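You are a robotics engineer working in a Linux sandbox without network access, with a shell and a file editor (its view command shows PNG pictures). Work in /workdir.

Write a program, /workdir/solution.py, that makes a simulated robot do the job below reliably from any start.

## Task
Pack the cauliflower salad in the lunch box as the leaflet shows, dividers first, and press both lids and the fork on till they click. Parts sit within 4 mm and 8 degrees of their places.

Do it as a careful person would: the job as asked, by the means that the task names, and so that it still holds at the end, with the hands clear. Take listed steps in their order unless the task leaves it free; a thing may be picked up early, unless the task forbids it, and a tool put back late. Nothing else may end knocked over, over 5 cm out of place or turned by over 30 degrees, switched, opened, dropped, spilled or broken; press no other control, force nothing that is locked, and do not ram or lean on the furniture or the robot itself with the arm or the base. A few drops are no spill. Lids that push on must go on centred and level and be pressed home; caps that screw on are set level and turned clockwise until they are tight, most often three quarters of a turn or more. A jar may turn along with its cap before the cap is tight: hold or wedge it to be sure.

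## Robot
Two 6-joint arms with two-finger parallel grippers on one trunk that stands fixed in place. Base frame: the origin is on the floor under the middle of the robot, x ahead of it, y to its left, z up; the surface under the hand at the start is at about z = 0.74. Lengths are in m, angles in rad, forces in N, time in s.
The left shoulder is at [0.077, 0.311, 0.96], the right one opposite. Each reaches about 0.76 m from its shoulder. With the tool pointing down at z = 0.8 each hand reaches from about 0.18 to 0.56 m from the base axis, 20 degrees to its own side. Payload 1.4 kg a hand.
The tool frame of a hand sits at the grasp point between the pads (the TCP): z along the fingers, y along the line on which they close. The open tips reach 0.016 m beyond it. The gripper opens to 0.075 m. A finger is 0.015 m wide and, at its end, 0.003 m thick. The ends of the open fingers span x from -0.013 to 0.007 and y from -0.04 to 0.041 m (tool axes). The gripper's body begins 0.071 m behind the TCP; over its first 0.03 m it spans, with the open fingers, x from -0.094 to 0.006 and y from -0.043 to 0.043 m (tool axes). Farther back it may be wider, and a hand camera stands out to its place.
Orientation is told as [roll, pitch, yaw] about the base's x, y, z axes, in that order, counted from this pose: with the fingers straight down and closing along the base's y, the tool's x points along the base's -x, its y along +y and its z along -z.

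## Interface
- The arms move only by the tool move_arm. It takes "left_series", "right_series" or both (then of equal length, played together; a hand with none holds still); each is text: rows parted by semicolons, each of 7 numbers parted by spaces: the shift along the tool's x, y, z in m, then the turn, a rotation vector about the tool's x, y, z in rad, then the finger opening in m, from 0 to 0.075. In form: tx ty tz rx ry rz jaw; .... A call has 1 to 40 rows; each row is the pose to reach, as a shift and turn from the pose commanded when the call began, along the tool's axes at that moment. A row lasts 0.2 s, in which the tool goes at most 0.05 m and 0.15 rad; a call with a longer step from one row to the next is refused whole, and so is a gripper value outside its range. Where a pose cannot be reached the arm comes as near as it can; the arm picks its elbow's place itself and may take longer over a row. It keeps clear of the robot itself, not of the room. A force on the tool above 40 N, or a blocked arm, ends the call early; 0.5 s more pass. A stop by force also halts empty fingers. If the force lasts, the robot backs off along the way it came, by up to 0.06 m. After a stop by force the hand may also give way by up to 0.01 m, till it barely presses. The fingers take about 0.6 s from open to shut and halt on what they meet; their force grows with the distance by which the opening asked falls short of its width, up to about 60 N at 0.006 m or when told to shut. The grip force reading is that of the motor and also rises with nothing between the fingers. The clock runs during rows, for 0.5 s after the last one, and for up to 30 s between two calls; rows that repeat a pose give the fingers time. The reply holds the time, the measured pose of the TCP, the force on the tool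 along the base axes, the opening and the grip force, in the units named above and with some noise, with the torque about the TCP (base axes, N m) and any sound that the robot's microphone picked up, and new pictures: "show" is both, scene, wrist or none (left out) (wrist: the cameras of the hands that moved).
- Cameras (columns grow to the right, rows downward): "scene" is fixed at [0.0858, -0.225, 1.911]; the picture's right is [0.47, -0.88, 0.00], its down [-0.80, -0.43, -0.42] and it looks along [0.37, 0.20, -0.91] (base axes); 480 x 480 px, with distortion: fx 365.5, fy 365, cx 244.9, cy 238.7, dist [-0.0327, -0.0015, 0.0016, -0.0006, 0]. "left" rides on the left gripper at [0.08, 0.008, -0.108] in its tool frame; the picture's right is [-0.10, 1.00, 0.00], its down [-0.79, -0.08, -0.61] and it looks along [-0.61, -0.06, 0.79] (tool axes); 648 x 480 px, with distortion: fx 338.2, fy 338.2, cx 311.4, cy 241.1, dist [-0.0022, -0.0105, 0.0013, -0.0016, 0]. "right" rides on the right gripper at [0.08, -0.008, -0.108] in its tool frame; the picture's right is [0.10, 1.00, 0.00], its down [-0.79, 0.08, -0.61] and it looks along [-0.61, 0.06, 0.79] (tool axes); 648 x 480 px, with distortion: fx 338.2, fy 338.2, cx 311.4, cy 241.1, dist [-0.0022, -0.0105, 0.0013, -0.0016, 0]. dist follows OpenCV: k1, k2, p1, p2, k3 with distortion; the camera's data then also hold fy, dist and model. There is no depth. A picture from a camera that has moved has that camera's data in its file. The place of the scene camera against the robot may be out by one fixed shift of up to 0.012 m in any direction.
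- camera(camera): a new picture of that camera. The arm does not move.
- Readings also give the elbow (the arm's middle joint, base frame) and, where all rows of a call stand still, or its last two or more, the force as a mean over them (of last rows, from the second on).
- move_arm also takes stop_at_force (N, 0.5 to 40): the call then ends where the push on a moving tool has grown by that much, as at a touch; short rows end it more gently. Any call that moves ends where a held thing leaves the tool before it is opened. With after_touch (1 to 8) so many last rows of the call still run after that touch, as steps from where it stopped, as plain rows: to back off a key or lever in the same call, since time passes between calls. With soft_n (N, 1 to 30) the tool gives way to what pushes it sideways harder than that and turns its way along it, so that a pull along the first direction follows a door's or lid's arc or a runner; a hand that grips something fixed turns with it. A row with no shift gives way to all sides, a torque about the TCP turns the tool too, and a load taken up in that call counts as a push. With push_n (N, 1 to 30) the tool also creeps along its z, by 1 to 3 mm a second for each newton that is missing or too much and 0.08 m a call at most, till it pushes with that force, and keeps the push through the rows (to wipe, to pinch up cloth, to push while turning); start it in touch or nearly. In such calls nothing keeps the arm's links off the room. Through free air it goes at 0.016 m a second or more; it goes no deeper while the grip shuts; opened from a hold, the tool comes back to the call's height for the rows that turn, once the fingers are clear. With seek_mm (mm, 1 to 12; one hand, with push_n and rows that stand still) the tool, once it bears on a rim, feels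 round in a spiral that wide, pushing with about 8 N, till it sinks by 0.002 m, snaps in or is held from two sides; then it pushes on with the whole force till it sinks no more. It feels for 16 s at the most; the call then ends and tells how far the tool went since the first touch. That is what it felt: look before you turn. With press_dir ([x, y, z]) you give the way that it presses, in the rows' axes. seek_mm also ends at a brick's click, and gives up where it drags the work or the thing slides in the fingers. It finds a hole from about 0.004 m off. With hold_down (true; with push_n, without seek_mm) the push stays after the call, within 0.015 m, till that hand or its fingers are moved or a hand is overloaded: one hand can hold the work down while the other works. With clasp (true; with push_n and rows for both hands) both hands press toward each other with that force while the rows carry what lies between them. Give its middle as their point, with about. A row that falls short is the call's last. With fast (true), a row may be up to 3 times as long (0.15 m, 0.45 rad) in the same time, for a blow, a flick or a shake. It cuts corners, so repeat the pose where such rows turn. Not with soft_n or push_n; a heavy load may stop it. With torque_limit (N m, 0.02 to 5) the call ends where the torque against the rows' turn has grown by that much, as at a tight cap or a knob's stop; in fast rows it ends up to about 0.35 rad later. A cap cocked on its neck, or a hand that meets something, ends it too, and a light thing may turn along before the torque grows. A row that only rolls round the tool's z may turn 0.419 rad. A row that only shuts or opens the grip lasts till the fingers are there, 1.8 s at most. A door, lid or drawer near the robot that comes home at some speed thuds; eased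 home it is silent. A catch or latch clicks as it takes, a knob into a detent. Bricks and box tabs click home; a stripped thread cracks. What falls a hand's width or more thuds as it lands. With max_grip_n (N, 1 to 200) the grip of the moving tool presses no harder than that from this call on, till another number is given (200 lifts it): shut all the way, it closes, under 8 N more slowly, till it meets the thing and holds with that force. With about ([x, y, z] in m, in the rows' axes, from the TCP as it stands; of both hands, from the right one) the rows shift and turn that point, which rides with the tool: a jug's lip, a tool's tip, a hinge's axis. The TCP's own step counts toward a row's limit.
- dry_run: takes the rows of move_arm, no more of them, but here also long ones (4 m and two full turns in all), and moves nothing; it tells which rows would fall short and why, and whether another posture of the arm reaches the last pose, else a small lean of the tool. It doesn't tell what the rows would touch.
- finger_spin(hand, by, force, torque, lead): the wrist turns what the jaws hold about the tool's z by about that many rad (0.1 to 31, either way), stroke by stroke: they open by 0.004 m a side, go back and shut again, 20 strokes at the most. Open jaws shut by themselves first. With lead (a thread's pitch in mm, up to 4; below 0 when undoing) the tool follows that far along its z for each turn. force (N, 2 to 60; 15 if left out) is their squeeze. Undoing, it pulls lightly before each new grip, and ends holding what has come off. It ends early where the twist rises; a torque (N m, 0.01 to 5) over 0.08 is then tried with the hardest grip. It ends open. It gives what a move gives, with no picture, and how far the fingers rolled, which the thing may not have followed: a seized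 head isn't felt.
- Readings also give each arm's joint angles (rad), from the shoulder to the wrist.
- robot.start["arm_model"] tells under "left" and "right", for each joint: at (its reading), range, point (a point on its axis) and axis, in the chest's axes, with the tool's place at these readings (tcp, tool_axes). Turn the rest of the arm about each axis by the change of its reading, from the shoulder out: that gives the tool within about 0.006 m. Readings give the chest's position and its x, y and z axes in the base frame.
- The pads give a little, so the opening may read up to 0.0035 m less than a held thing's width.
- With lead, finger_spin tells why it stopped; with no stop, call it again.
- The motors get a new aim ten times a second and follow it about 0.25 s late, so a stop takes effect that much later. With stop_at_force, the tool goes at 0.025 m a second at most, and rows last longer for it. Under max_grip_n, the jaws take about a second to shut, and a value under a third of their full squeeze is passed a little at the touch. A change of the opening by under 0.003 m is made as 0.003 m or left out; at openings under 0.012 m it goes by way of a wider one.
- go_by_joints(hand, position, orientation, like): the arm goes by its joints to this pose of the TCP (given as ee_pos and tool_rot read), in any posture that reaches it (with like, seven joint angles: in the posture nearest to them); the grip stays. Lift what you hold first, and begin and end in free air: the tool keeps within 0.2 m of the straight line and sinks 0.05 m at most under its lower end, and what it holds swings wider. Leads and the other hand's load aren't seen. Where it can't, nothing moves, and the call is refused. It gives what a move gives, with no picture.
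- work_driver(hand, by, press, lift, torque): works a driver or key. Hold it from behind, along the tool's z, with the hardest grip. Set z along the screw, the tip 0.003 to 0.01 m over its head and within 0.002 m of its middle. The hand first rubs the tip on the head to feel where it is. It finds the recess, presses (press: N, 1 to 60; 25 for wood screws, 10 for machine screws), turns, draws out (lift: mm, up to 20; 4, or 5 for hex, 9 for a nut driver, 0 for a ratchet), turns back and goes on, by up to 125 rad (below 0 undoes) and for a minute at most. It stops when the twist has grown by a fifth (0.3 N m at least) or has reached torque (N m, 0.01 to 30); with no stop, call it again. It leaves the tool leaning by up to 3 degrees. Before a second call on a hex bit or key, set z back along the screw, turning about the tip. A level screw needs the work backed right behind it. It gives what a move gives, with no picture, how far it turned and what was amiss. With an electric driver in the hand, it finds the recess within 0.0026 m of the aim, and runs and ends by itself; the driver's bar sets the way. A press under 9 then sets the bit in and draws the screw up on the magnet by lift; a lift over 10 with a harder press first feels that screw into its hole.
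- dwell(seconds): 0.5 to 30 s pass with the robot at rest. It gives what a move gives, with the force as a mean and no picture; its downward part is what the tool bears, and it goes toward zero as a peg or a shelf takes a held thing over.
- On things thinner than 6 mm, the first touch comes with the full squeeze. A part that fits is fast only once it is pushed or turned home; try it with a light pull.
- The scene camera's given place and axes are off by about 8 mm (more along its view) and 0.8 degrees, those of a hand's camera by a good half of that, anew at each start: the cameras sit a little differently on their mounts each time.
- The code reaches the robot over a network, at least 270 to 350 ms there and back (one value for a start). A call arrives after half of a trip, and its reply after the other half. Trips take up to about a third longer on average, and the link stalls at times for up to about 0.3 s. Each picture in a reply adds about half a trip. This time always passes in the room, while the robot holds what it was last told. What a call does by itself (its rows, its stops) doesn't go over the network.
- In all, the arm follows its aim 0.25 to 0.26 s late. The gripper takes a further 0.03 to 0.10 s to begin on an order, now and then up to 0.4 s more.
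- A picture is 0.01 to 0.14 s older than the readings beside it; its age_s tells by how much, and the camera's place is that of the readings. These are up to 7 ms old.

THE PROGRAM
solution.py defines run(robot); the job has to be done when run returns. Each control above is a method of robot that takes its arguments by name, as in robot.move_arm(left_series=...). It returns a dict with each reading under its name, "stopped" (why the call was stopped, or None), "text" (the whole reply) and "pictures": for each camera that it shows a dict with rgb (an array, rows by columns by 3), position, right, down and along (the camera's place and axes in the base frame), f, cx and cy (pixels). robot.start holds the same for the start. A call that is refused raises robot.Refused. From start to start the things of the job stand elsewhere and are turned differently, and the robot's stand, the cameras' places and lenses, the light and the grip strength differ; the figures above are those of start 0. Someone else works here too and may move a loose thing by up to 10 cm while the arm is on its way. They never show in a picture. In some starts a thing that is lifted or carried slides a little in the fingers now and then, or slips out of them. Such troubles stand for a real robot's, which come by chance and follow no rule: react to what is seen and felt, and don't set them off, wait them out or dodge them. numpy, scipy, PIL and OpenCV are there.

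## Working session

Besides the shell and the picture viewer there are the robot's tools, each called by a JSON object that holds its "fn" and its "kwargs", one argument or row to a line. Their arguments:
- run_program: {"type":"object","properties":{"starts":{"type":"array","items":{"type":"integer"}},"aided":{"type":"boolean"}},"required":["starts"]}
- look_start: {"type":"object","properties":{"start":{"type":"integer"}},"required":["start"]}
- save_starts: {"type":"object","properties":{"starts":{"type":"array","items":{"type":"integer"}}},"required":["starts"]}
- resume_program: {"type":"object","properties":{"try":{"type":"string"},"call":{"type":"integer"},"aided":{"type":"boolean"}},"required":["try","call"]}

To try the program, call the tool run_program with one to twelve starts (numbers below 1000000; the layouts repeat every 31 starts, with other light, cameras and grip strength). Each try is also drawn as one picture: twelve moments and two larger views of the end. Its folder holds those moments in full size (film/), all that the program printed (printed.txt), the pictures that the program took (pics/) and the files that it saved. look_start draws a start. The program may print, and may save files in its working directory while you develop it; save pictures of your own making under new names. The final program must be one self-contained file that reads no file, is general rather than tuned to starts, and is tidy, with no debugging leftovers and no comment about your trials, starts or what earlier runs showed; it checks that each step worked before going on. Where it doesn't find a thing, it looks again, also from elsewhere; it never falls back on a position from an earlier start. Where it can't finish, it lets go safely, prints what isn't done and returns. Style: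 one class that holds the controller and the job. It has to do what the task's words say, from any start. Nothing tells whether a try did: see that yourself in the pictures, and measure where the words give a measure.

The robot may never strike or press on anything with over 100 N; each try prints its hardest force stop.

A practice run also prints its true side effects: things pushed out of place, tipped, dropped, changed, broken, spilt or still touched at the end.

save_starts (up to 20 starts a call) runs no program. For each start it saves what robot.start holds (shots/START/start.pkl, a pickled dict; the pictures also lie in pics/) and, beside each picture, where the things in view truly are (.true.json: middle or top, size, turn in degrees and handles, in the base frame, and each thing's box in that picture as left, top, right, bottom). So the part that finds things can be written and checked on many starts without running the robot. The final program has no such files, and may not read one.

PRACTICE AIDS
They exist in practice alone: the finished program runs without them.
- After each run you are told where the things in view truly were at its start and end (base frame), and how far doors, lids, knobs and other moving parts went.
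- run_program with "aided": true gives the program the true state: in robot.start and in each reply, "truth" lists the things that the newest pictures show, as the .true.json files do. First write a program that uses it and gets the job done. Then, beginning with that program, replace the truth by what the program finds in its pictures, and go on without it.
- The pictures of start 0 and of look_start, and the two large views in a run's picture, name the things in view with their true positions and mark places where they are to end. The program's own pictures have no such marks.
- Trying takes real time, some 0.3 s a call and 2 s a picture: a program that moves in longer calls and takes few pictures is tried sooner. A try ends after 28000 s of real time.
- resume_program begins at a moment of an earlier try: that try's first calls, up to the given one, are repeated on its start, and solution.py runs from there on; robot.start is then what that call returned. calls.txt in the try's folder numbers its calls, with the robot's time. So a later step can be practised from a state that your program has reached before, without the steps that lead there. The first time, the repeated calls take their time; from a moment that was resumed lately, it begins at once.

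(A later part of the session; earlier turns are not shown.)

View /workdir/dev/a.png

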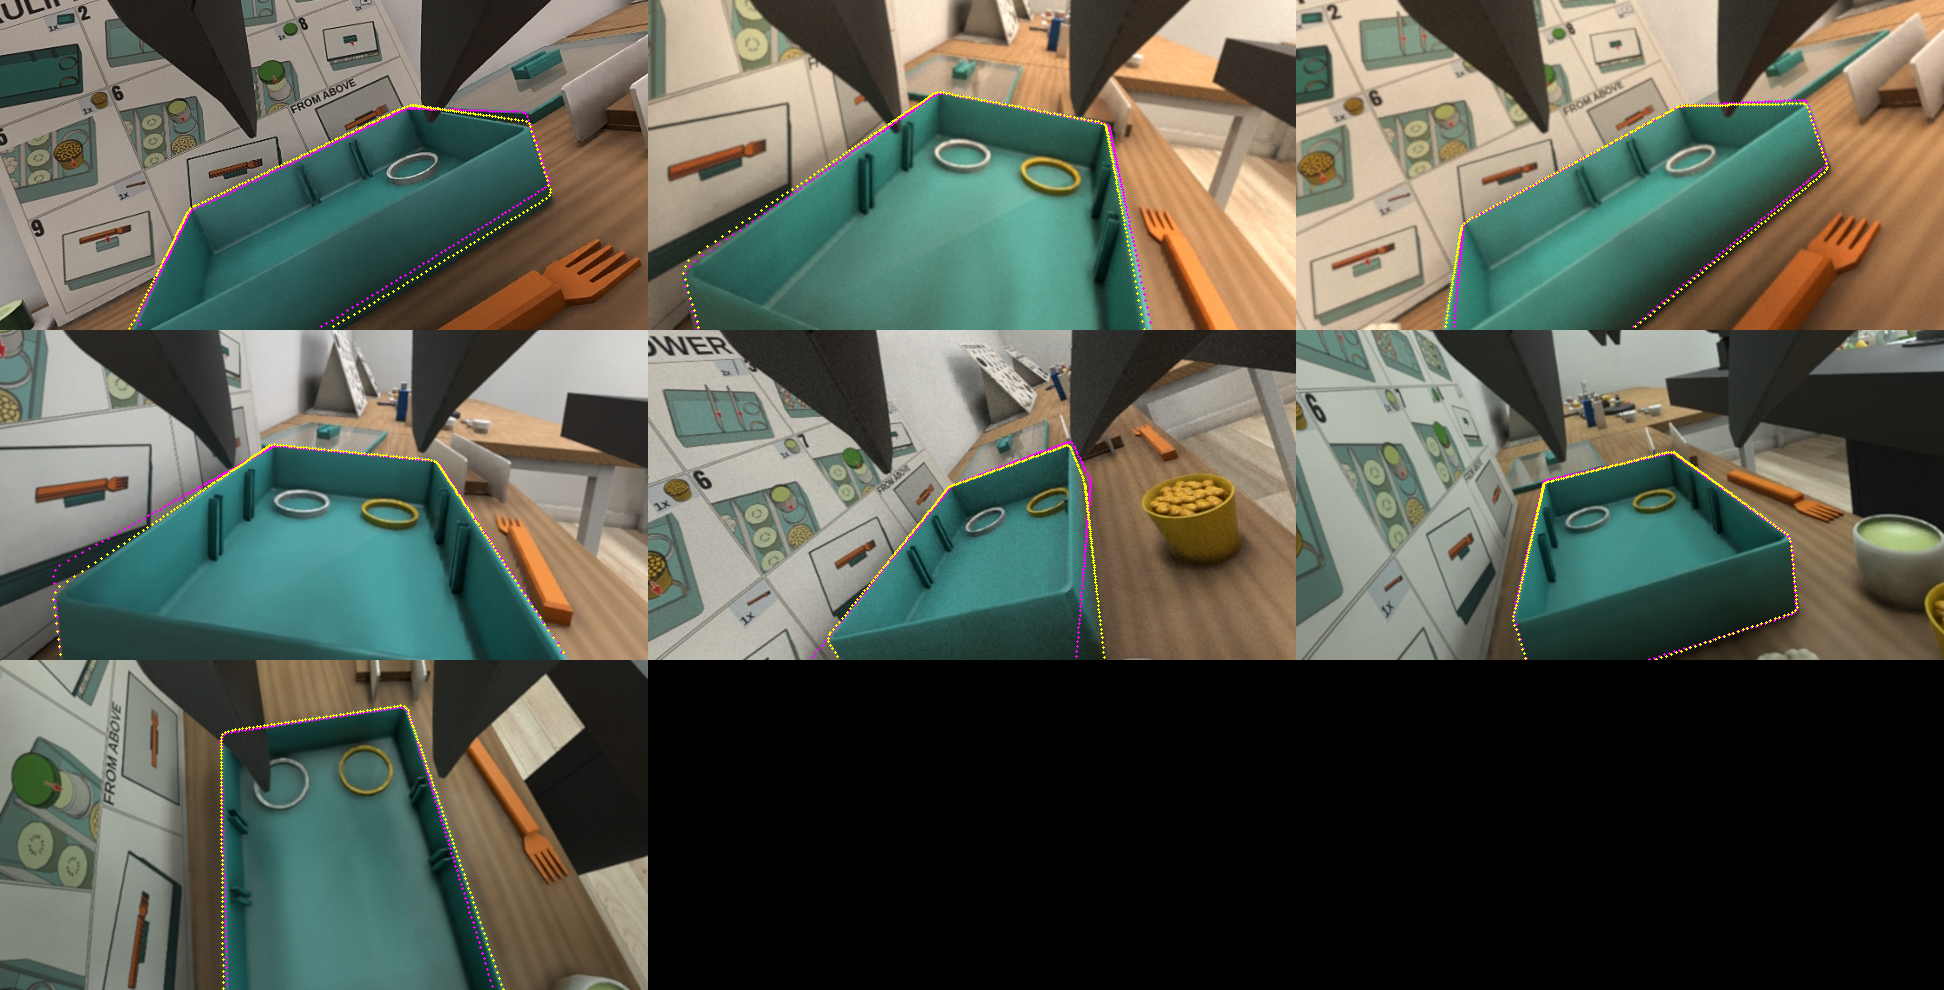

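```bash
cd /workdir; ls dev dev/src; cat dev/mk.sh; wc -l dev/src/*; cat dev/src/a_base.py
```

```text
dev:
__pycache__
a.png
b.png
ba0.02.pkl
ba1e-05.pkl
cal9.py
data.py
harness.py
job.py
kin0.py
layouts.json
leaf.py
leaf2.py
leaf3.py
leafplane.pkl
lib.py
mk.sh
plot.py
poses0.pkl
poses1.pkl
s1.py
s10.py
s11.py
s12.py
s13.py
s14.py
s2.py
s3.py
s4.py
s5.py
s6.py
s7.py
s8.py
s9.py
scenes0.png
scenes1.png
sight.pkl
src
t1.py
t2.py
t3.py
t4.py
t5.py
t6.py
t7.py
t8.py
t9.py
vis.py

dev/src:
a_base.py
b_pics.py
d_ctrl.py
#!/bin/bash
cd /workdir/dev; cat src/*.py > job.py
  253 dev/src/a_base.py
  199 dev/src/b_pics.py
  323 dev/src/d_ctrl.py
  775 total
"""Packs the cauliflower salad into the lunch box as the leaflet shows.

The arms are soft and their readings are off, so the program first calibrates each arm and hand
camera on the lunch box. It then finds every part in the hand cameras' pictures, plans grips that
are clear of the surroundings, and checks each step by picture, by feel or by its click.

Lengths are in m and angles in rad. A pose is a 4 x 4 matrix; the origin of a thing is the middle
of its underside. The box's x axis points to its far wall, its y axis away from the cup rings.
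"""
from types import SimpleNamespace as Record

import cv2
import numpy as np
from scipy.optimize import least_squares
from scipy.spatial.transform import Rotation

TABLE = 0.74
UP = np.array([0.0, 0.0, 1.0])
OPEN = 0.075


# ---------------------------------------------------------------------------------- geometry

def frame(rot=np.eye(3), pos=(0.0, 0.0, 0.0)):
    """Poses from rotations and positions, which may both be stacked."""
    shape = np.broadcast_shapes(np.shape(rot)[:-2], np.shape(pos)[:-1])
    pose = np.zeros(shape + (4, 4))
    pose[..., :3, :3], pose[..., :3, 3], pose[..., 3, 3] = rot, pos, 1.0
    return pose


def about(axis, angle):
    """Rotations about the x (0), y (1) or z (2) axis."""
    i, j = (axis + 1) % 3, (axis + 2) % 3
    rot = np.zeros(np.shape(angle) + (3, 3))
    rot[..., axis, axis] = 1.0
    rot[..., i, i] = rot[..., j, j] = np.cos(angle)
    rot[..., j, i], rot[..., i, j] = np.sin(angle), -np.sin(angle)
    return rot


def level(x, y, z, yaw=0.0):
    return frame(about(2, yaw), (x, y, z))


def shift(x=0.0, y=0.0, z=0.0):
    return frame(pos=(x, y, z))


def raised(pose, height):
    return shift(z=height) @ pose


def inverse(pose):
    return np.linalg.inv(pose)


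def apply(pose, points):
    return points @ np.swapaxes(pose[..., :3, :3], -1, -2) + pose[..., None, :3, 3]


def moved(pose, step):
    """The pose shifted by step[:3] and turned about its own origin by the vector step[3:]."""
    return frame(Rotation.from_rotvec(step[3:]).as_matrix() @ pose[:3, :3], pose[:3, 3] + step[:3])


def offset(pose, origin):
    """The step that takes origin to pose: the inverse of moved."""
    turn = Rotation.from_matrix(pose[..., :3, :3] @ np.swapaxes(origin[..., :3, :3], -1, -2))
    return np.concatenate([pose[..., :3, 3] - origin[..., :3, 3], turn.as_rotvec()], -1)


def length(vectors):
    return np.linalg.norm(vectors, axis=-1)


def unit(vectors):
    return vectors / (length(vectors)[..., None] + 1e-12)


def yaw_of(pose):
    return np.arctan2(pose[1, 0], pose[0, 0])


def tilt_of(pose):
    return np.arccos(np.clip(pose[2, 2], -1, 1))


def grid(*axes):
    """All combinations of the values, one to a row."""
    return np.stack(np.meshgrid(*axes, indexing="ij"), -1).reshape(-1, len(axes)).astype(float)


FINGERS_DOWN = np.diag([-1.0, 1.0, -1.0])


def attitude(heading, lean, roll=0.0):
    """Rotation of the tool; with a lean the fingers point forward along the heading."""
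    return about(2, heading) @ about(1, -lean) @ about(0, roll) @ FINGERS_DOWN


def angles_of(tool):
    """Heading, lean and roll of a tool pose."""
    return Rotation.from_matrix(tool[:3, :3] @ FINGERS_DOWN).as_euler("ZYX") * (1, -1, 1)


def line(start, end, step=0.02, turn=0.08):
    """Tool poses from start (left out) to end. A change of heading alone keeps a load level."""
    a, b = angles_of(start), angles_of(end)
    way = end[:3, 3] - start[:3, 3]
    count = int(1.25 * max(length(way) / step, length(b - a) / turn)) + 1
    speed = np.minimum(np.minimum(np.arange(count), np.arange(count)[::-1]) + 0.7, 1 + count / 6)
    share = np.cumsum(speed)[:, None] / speed.sum()
    return frame(attitude(*(a + share * (b - a)).T), start[:3, 3] + share * way)


def solid(pose, size, corner=0.0):
    """An obstacle: a block on this pose, with its upright edges rounded."""
    half = np.array(size) / 2
    return Record(pose=pose @ shift(z=half[2]), half=half, corner=corner)


def distance(points, block):
    """Signed distance of points from a solid."""
    gap = np.abs((points - block.pose[:3, 3]) @ block.pose[:3, :3]) - block.half
    x, y, z = gap[..., 0] + block.corner, gap[..., 1] + block.corner, gap[..., 2]
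    side = np.hypot(np.maximum(x, 0), np.maximum(y, 0)) + np.minimum(np.maximum(x, y), 0) - block.corner
    return np.hypot(np.maximum(side, 0), np.maximum(z, 0)) + np.minimum(np.maximum(side, z), 0)


def blocked(eye, points, block):
    """Whether the solid lies on the line of sight to each point."""
    start = (eye - block.pose[:3, 3]) @ block.pose[:3, :3]
    way = (points - eye) @ block.pose[:3, :3] + 1e-12
    half = block.half - np.array([0.15, 0.15, 0]) * block.corner
    a, b = (-half - start) / way, (half - start) / way
    enter, leave = np.minimum(a, b).max(-1), np.maximum(a, b).min(-1)
    return (enter < leave) & (enter > 0) & (enter < 0.99)


# ---------------------------------------------------------------------------------- the arm

SHOULDER = {"left": np.array([0.06, 0.3, 0.96]), "right": np.array([0.06, -0.3, 0.96])}
UPPER_ARM, FOREARM, WRIST = 0.264, np.array([0.245, 0.0, 0.06]), 0.074
TCP_IN_WRIST = np.array([0.1663, 0.0, -0.044])
TOOL_IN_WRIST = np.array([[0.0, 0.0, 1.0], [0.0, 1.0, 0.0], [-1.0, 0.0, 0.0]])
LINKS = ((2, (0, 0, 0)), (1, (0.02, 0, 0)), (1, (0, 0, UPPER_ARM)), (1, FOREARM), (2, (WRIST, 0, 0)), (0, (0, 0, 0)))
JOINT_LOW = np.array([-2.58, -1.535, -1.03, -1.535, -1.535, -2.059])
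JOINT_HIGH = np.array([2.58, 2.059, 1.48, 1.535, 1.535, 2.059])
MIDDLE = np.array([0.0, 0.24, 0.2, 1.13, 0.0, 0.0])
BACKLASH = np.radians([0.14, 0.07, 0.0, 0.08, 0.13, 0.08])
# How far a joint's command must lead it before it moves down (first row) or up.
FRICTION_LAG = np.array([[-9, -35, -19, -21, -18, -15], [9, 25, 13, 21, 18, 15]]) / 1000
JOINT_STIFFNESS = np.array([80.0, 80.0, 80.0, 10.0, 10.0, 10.0])


def chain(side, q):
    """Tool pose, points on the joints' axes and those axes, for (stacked) joint angles."""
    rot, pos, points, axes = np.eye(3), SHOULDER[side] + 0 * q[..., :3], [], []
    for joint, (axis, link) in enumerate(LINKS):
        pos = pos + rot @ np.array(link)
        rot = rot @ about(axis, q[..., joint])
        points.append(pos)
        axes.append(rot[..., axis])
    return frame(rot @ TOOL_IN_WRIST, pos + rot @ TCP_IN_WRIST), np.stack(points, -2), np.stack(axes, -2)


def forward(side, q):
    return chain(side, q)[0]


def jacobian(side, q, point=None):
    """Motion of a point that rides with the tool (the TCP if none is given) per joint."""
    tool, points, axes = chain(side, q)
    return np.vstack([np.cross(axes, (tool[:3, 3] if point is None else point) - points).T, axes.T])


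def backward(side, tool):
    """Joint angles for (stacked) tool poses; NaN where the arm is too short."""
    rot = tool[..., :3, :3] @ TOOL_IN_WRIST.T
    wrist = tool[..., :3, 3] - rot @ TCP_IN_WRIST - SHOULDER[side]
    swing = np.arctan2(wrist[..., 1], wrist[..., 0])
    rot = about(2, -swing) @ rot
    pitch = np.arctan2(-rot[..., 2, 0], rot[..., 0, 0])
    x = length(wrist[..., :2]) - 0.02 - WRIST * np.cos(pitch)
    z = wrist[..., 2] + WRIST * np.sin(pitch)
    fore = length(FOREARM)
    cosine = (x * x + z * z - UPPER_ARM ** 2 - fore ** 2) / (2 * UPPER_ARM * fore)
    bend = np.arccos(np.where(np.abs(cosine) < 1, cosine, np.nan))
    lift = np.arctan2(x, z) - np.arctan2(fore * np.sin(bend), UPPER_ARM + fore * np.cos(bend))
    elbow = bend - np.arctan2(FOREARM[0], FOREARM[2])
    return np.stack([swing, lift, elbow, pitch - lift - elbow, np.arcsin(np.clip(rot[..., 1, 0], -1, 1)),
                     np.arctan2(-rot[..., 1, 2], rot[..., 1, 1])], -1)


def read_joints(side, reply):
    """Joint angles from a reply, sharpened by the more finely told pose of the tool."""
    a, sign = reply[side + "_joint angles"], 1 if side == "right" else -1
    q = np.array([sign * a[0], a[1], a[3] - np.pi / 2, a[4], sign * (np.pi / 2 - a[5]), sign * a[6]])
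    roll, pitch, yaw = reply[side + "_tool_rot"]
    told = frame(attitude(yaw, -pitch, roll), reply[side + "_ee_pos"])
    weight = np.repeat([10.0, 1.7], 3)
    rows = np.vstack([jacobian(side, q) * weight[:, None], np.eye(6)])
    return q + np.linalg.lstsq(rows, np.r_[offset(told, forward(side, q)) * weight, np.zeros(6)], rcond=None)[0]


def joint_errors(errors, q):
    """True less read joint angles: zero offsets, and sag under the weight of the links."""
    fore = np.cos(q[..., 1] + q[..., 2] - 0.24)
    hand = np.cos(q[..., 1] + q[..., 2] + q[..., 3])
    load = np.zeros(np.shape(q))
    load[..., 3] = 1.35 * hand
    load[..., 2] = load[..., 3] + 5.1 * fore
    load[..., 1] = load[..., 2] + 8.2 * np.sin(q[..., 1])
    return errors[:6] + np.r_[0, errors[17:20], 0, 0] * load


def stand_error(side, errors):
    """The shift and tilt of the arm's foot, given that the TCP is read about right in a middle posture."""
    foot = shift(*SHOULDER[side])
    drift = forward(side, MIDDLE + joint_errors(errors, MIDDLE))[:3, 3] - forward(side, MIDDLE)[:3, 3]
    return moved(foot, np.r_[errors[6:9] - drift, errors[9:11], 0]) @ inverse(foot)


def true_tool(side, errors, q):
    return stand_error(side, errors) @ forward(side, q + joint_errors(errors, q))


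def true_mount(mount, errors):
    return moved(mount, errors[11:17])


# Errors of an arm: 6 joint zeros, shift (3) and tilt (2) of its foot, camera mount (6), sag (3).
USUAL_ERRORS = np.r_[np.zeros(17), 0.0008, 0.0, 0.009]
ERROR_SPREAD = np.r_[0.015, 0.015, 0.015, 0.04, 0.04, 0.06, [0.003] * 3, [0.01] * 2, [0.006] * 3, [0.008] * 3, 0.001, 0.001, 0.004]
FINGERTIP = np.array([0.0065, 0.0015, 0.015])       # the corner that the camera sees, from the pad


def hand_points(jaw):
    """Points on the edges of the fingers, and on the gripper, wrist and camera, in the tool frame."""
    z = np.r_[np.arange(16, -50, -3.5), -56]
    back = np.interp(-z, [-16, 7, 27, 37, 49], [-5, -26, -43, -58, -90])
    thick = np.interp(-z, [-16, 10, 19, 31, 50], [3, 7.5, 11, 16, 25])
    half = 500 * jaw
    finger = np.vstack([np.c_[x, half + y, z] for x in (0 * z + 7, back) for y in (0 * z, thick)])
    around = np.linspace(0, 2 * np.pi, 10, endpoint=False)
    rest = [grid([-94, 6], np.linspace(-1, 1, 9) * max(43, half + 15), [-56, -86]),
            grid(np.linspace(-80, -8, 6), [-43, 43], [-56, -86]),
            grid([72, 89, 106], [-24, 0, 24], [-102, -138])]
    rest += [np.c_[-44 + r * np.cos(around), r * np.sin(around), 0 * around + h]
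             for r, h in ((30, -125), (42, -170), (48, -240))]
    return np.vstack([finger, finger * (1, -1, 1)] + rest) / 1000
```

```bash
cd /workdir; cat dev/src/b_pics.py
```

```text
# ---------------------------------------------------------------------------------- pictures

def lens(view, points):
    """Pixels of points that are given in the camera's own frame."""
    x, y = np.moveaxis(points[..., :2] / np.maximum(points[..., 2:], 1e-3), -1, 0)
    k1, k2, p1, p2, k3 = view.dist
    r = np.minimum(x * x + y * y, 2.5)
    gain = 1 + r * (k1 + r * (k2 + r * k3))
    bent = np.stack([x * gain + 2 * p1 * x * y + p2 * (r + 2 * x * x),
                     y * gain + 2 * p2 * x * y + p1 * (r + 2 * y * y)], -1)
    return bent * view.focal + view.centre


def project(view, points):
    return lens(view, (points - view.pose[:3, 3]) @ view.pose[:3, :3])


def rays(view, pixels):
    matrix = np.array([[view.focal[0], 0, view.centre[0]], [0, view.focal[1], view.centre[1]], [0, 0, 1]])
    flat = cv2.undistortPoints(np.array(pixels, float).reshape(-1, 1, 2), matrix, view.dist).reshape(-1, 2)
    return np.c_[flat, np.ones(len(flat))] @ view.pose[:3, :3].T


def on_height(view, pixels, z):
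    """Where the pixels' lines of sight meet a level plane."""
    way = rays(view, pixels)
    return view.pose[:3, 3] + way * ((z - view.pose[2, 3]) / np.minimum(way[:, 2], -0.05))[:, None]


def sample(image, pixels, outside=None):
    pixels = np.clip(pixels, -1e4, 1e4).astype(np.float32).reshape((len(pixels), -1, 2))
    border = dict(borderMode=cv2.BORDER_REPLICATE) if outside is None else dict(borderValue=outside)
    return cv2.remap(image, pixels[..., 0], pixels[..., 1], cv2.INTER_LINEAR, **border)


def ramp(values, low, high):
    return np.clip((values - low) / (high - low), 0, 1).astype(np.float32)


def disc(radius):
    return cv2.getStructuringElement(cv2.MORPH_ELLIPSE, (2 * radius + 1, 2 * radius + 1))


def blobs(mask, least):
    """The pixels (column, row) of each connected patch of at least that area, the largest first."""
    count, labels, stats, _ = cv2.connectedComponentsWithStats(mask.astype(np.uint8))
    order = sorted(range(1, count), key=lambda i: -stats[i, cv2.CC_STAT_AREA])
    return [np.argwhere(labels == i)[:, ::-1] for i in order if stats[i, cv2.CC_STAT_AREA] >= least]


def colour(view, name):
    """How well each pixel matches a named colour, from 0 to 1."""
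    if name not in view.colours:
        r, g, b = np.moveaxis(cv2.GaussianBlur(view.image, (0, 0), 0.7), -1, 0)
        view.colours[name] = COLOURS[name](r, g, b)
    return view.colours[name]


COLOURS = {
    "teal": lambda r, g, b: ramp((np.minimum(g, 1.1 * b) - r) / (g + 12), 0.10, 0.26),
    "not teal": lambda r, g, b: 1 - COLOURS["teal"](r, g, b),
}


def gripper_mask(image):
    """The dark grey gripper, which enters the picture from below."""
    soft = cv2.GaussianBlur(image, (0, 0), 1.2)
    dark = ((soft.max(2) < 95) & (np.ptp(soft, axis=2) < 14)).astype(np.uint8)
    labels = cv2.connectedComponents(cv2.morphologyEx(dark, cv2.MORPH_OPEN, disc(1)))[1]
    lowest = np.unique(labels[-5:, 200:450])
    return cv2.dilate(np.isin(labels, lowest[lowest > 0]).astype(np.uint8), disc(2)).astype(np.float32)


def fingertip_pixels(views):
    """The two fingertips: what stays dark while the background changes from picture to picture."""
    light = np.percentile([view.image.max(2) for view in views], 80, axis=0).astype(np.float32)
    soft = cv2.GaussianBlur(light, (0, 0), 1)
    dark = soft < (np.median(soft[440:, 250:400]) * 0.6 + np.median(soft[100:170, 200:450]) * 0.4)
    pixels = blobs(cv2.morphologyEx(dark.astype(np.uint8), cv2.MORPH_OPEN, disc(2)), 1)[0]
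    tips = []
    for half in (pixels[pixels[:, 0] < 310], pixels[pixels[:, 0] >= 310]):
        u, v = np.rint(half[half[:, 1] <= half[:, 1].min() + 1].mean(0)).astype(int)
        patch = cv2.resize(light[v - 9:v + 12, u - 12:u + 13], None, fx=8, fy=8, interpolation=cv2.INTER_CUBIC)
        rows, columns = np.nonzero(patch < (np.median(patch[:32]) + patch[120:].min()) / 2)
        top = np.sort(rows)[20]
        tips.append((np.array([columns[rows < top + 16].mean(), top]) + 0.5) / 8 - 0.5 + (u - 12, v - 9))
    return np.array(tips)


def find_edges(view, name, pixels, normals, width):
    """Along each outward normal: how far off the colour ends, whether it does, and whether the place is in view."""
    steps = np.arange(-width - 4, width + 4.01, 0.5)
    strip = pixels[:, None] + steps[:, None] * normals[:, None]
    hidden = cv2.dilate(sample(view.gripper, strip, outside=1.0), np.ones((1, 11), np.uint8)) > 0
    kernel = np.float32([[1, 1, 1, 1, 0, -1, -1, -1, -1]]) / 4
    fall = cv2.filter2D(sample(colour(view, name), strip), -1, kernel, borderType=cv2.BORDER_REPLICATE)
    fall[hidden] = fall[:, :8] = fall[:, -8:] = 0
    merit = np.minimum(fall, 0.8) * (1 - 0.3 * np.abs(steps) / steps[-1]) + 0.05 * fall
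    best, each = np.clip(merit.argmax(1), 8, len(steps) - 9), np.arange(len(pixels))
    across = sample(view.image, strip)[each[:, None], best[:, None] + np.arange(-5, 6)]
    outer = across[:, -2:].mean(1, keepdims=True)
    contrast = across[:, :2].mean(1, keepdims=True) - outer
    cover = np.clip(((across - outer) * contrast).sum(-1) / ((contrast ** 2).sum(-1) + 1e-6), 0, 1)
    return steps[best] + (cover.sum(1) - 5.5) / 2, fall[each, best] > 0.45, ~hidden[:, len(steps) // 2]


def outline(view, corners, spacing):
    """Evenly spaced points on the outline of a convex body, with the outward normals in the picture."""
    eye = view.pose[:3, 3]
    shadow = (corners[:, :2] - eye[:2]) / np.maximum(eye[2] - corners[:, 2:], 0.005)
    hull = corners[cv2.convexHull(np.float32(shadow), returnPoints=False).ravel()]
    sides = np.roll(hull, -1, 0) - hull
    run = np.r_[0, np.cumsum(length(sides))]
    along = np.arange(spacing / 2, run[-1], spacing)
    index = np.searchsorted(run, along) - 1
    points = hull[index] + unit(sides[index]) * (along - run[index])[:, None]
    tangent = unit(project(view, points + 1e-4 * unit(sides[index])) - project(view, points))
    return points, np.c_[-tangent[:, 1], tangent[:, 0]]


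def part(corners, name, spacing=0.002, above=-1.0, weight=1.0):
    """A convex piece of a thing and its colour; its outline counts from a height on."""
    return Record(corners=corners, colour=name, spacing=spacing, above=above, weight=weight)


def fit(views, guess, parts, spread, widths, screens=()):
    """Moves a pose till the outlines of its parts lie on the edges in the pictures.

    spread is the uncertainty of the guess, widths are the search widths in pixels, and screens are
    solids that may hide the thing. Also tells the share of the visible outline that was matched.
    """
    pose, prior = guess, np.diag(1 / np.array(spread) ** 2)
    found = Record(pose=guess, information=prior, share=0.0, seen=0.0)
    for width in widths:
        marks, visible, total = [], 0, 0
        for view in views:
            for piece in parts:
                points, normals = outline(view, apply(pose, piece.corners), piece.spacing)
                own, pixels = apply(inverse(pose), points), project(view, points)
                gaps, good, shown = find_edges(view, piece.colour, pixels, normals, width)
                wanted = own[:, 2] > piece.above
                free = wanted & ((points - view.pose[:3, 3]) @ view.pose[:3, 2] > 0.03)
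                for block in screens:
                    free &= ~blocked(view.pose[:3, 3], points, block)
                good &= free
                visible, total = visible + (free & (shown | good)).sum(), total + wanted.sum()
                marks.append((view, own[good], normals[good], (pixels + gaps[:, None] * normals)[good], piece.weight))
        if sum(len(mark[1]) for mark in marks) < 6:
            return Record(pose=guess, information=prior, share=0.0, seen=visible / max(total, 1))
        scale = max(width / 6, 0.5)
        for _ in range(4):
            misses, rows, weights = [], [], []
            for view, own, normals, edges, weight in marks:
                points = apply(pose, own)
                pixels = project(view, points)
                slope = np.stack([((project(view, points + e) - pixels) * normals).sum(1) for e in np.eye(3) * 1e-5], 1) / 1e-5
                misses.append(((pixels - edges) * normals).sum(1))
                rows.append(np.c_[slope, np.cross(points - pose[:3, 3], slope)])
                weights.append(np.full(len(own), weight))
            misses, rows = np.concatenate(misses), np.vstack(rows)
            weights = np.concatenate(weights) ** 2 / (scale ** 2 + misses ** 2)
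            firm = prior * (10 if width > 10 else 1)
            information = rows.T @ (rows * weights[:, None]) + firm
            pose = moved(pose, -np.linalg.solve(information, rows.T @ (weights * misses) + firm @ offset(pose, guess)))
        matched = (np.abs(misses) < 2.5 * scale).sum()
        found = Record(pose=pose, information=information, share=matched / max(visible, 1), seen=visible / total)
    return found


# ---------------------------------------------------------------------------------- the things

def ring(radius, z, x=0.0, y=0.0):
    around = np.linspace(0, 2 * np.pi, 40, endpoint=False)
    return np.c_[x + radius * np.cos(around), y + radius * np.sin(around), z + 0 * around]


def rounded(size, corner, z, inset=0.0):
    """A level rectangle with rounded corners."""
    arcs = ring(corner - inset, z)
    arcs[:, :2] += np.sign(arcs[:, :2] + 1e-9) * (np.array(size[:2]) / 2 - corner)
    return arcs


BOX_SIZE = (0.162, 0.236, 0.05)
BOX_WALL = 0.003
BOX_FLOOR = 0.004
BOX_SHELL = part(np.vstack([rounded(BOX_SIZE, 0.0074, z, inset) for z, inset in
                            ((0.001, 0.0025), (0.003, 0.001), (0.048, 0), (0.0493, 0.0005), (0.05, 0.0018))]),
                 "teal", 0.005, above=0.006)
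BOX_RINGS = [part(np.vstack([ring(0.0244, z, x, -0.0811) for z in (0.005, 0.0117)]), "not teal", 0.005, above=0.011)
             for x in (0.0386, -0.0391)]


def box_walls(pose):
    x, y, z = BOX_SIZE
    return [solid(pose @ shift(x=s * (x - BOX_WALL) / 2), (BOX_WALL, y, z)) for s in (1, -1)] + \
           [solid(pose @ shift(y=s * (y - BOX_WALL) / 2), (x, BOX_WALL, z)) for s in (1, -1)]
```

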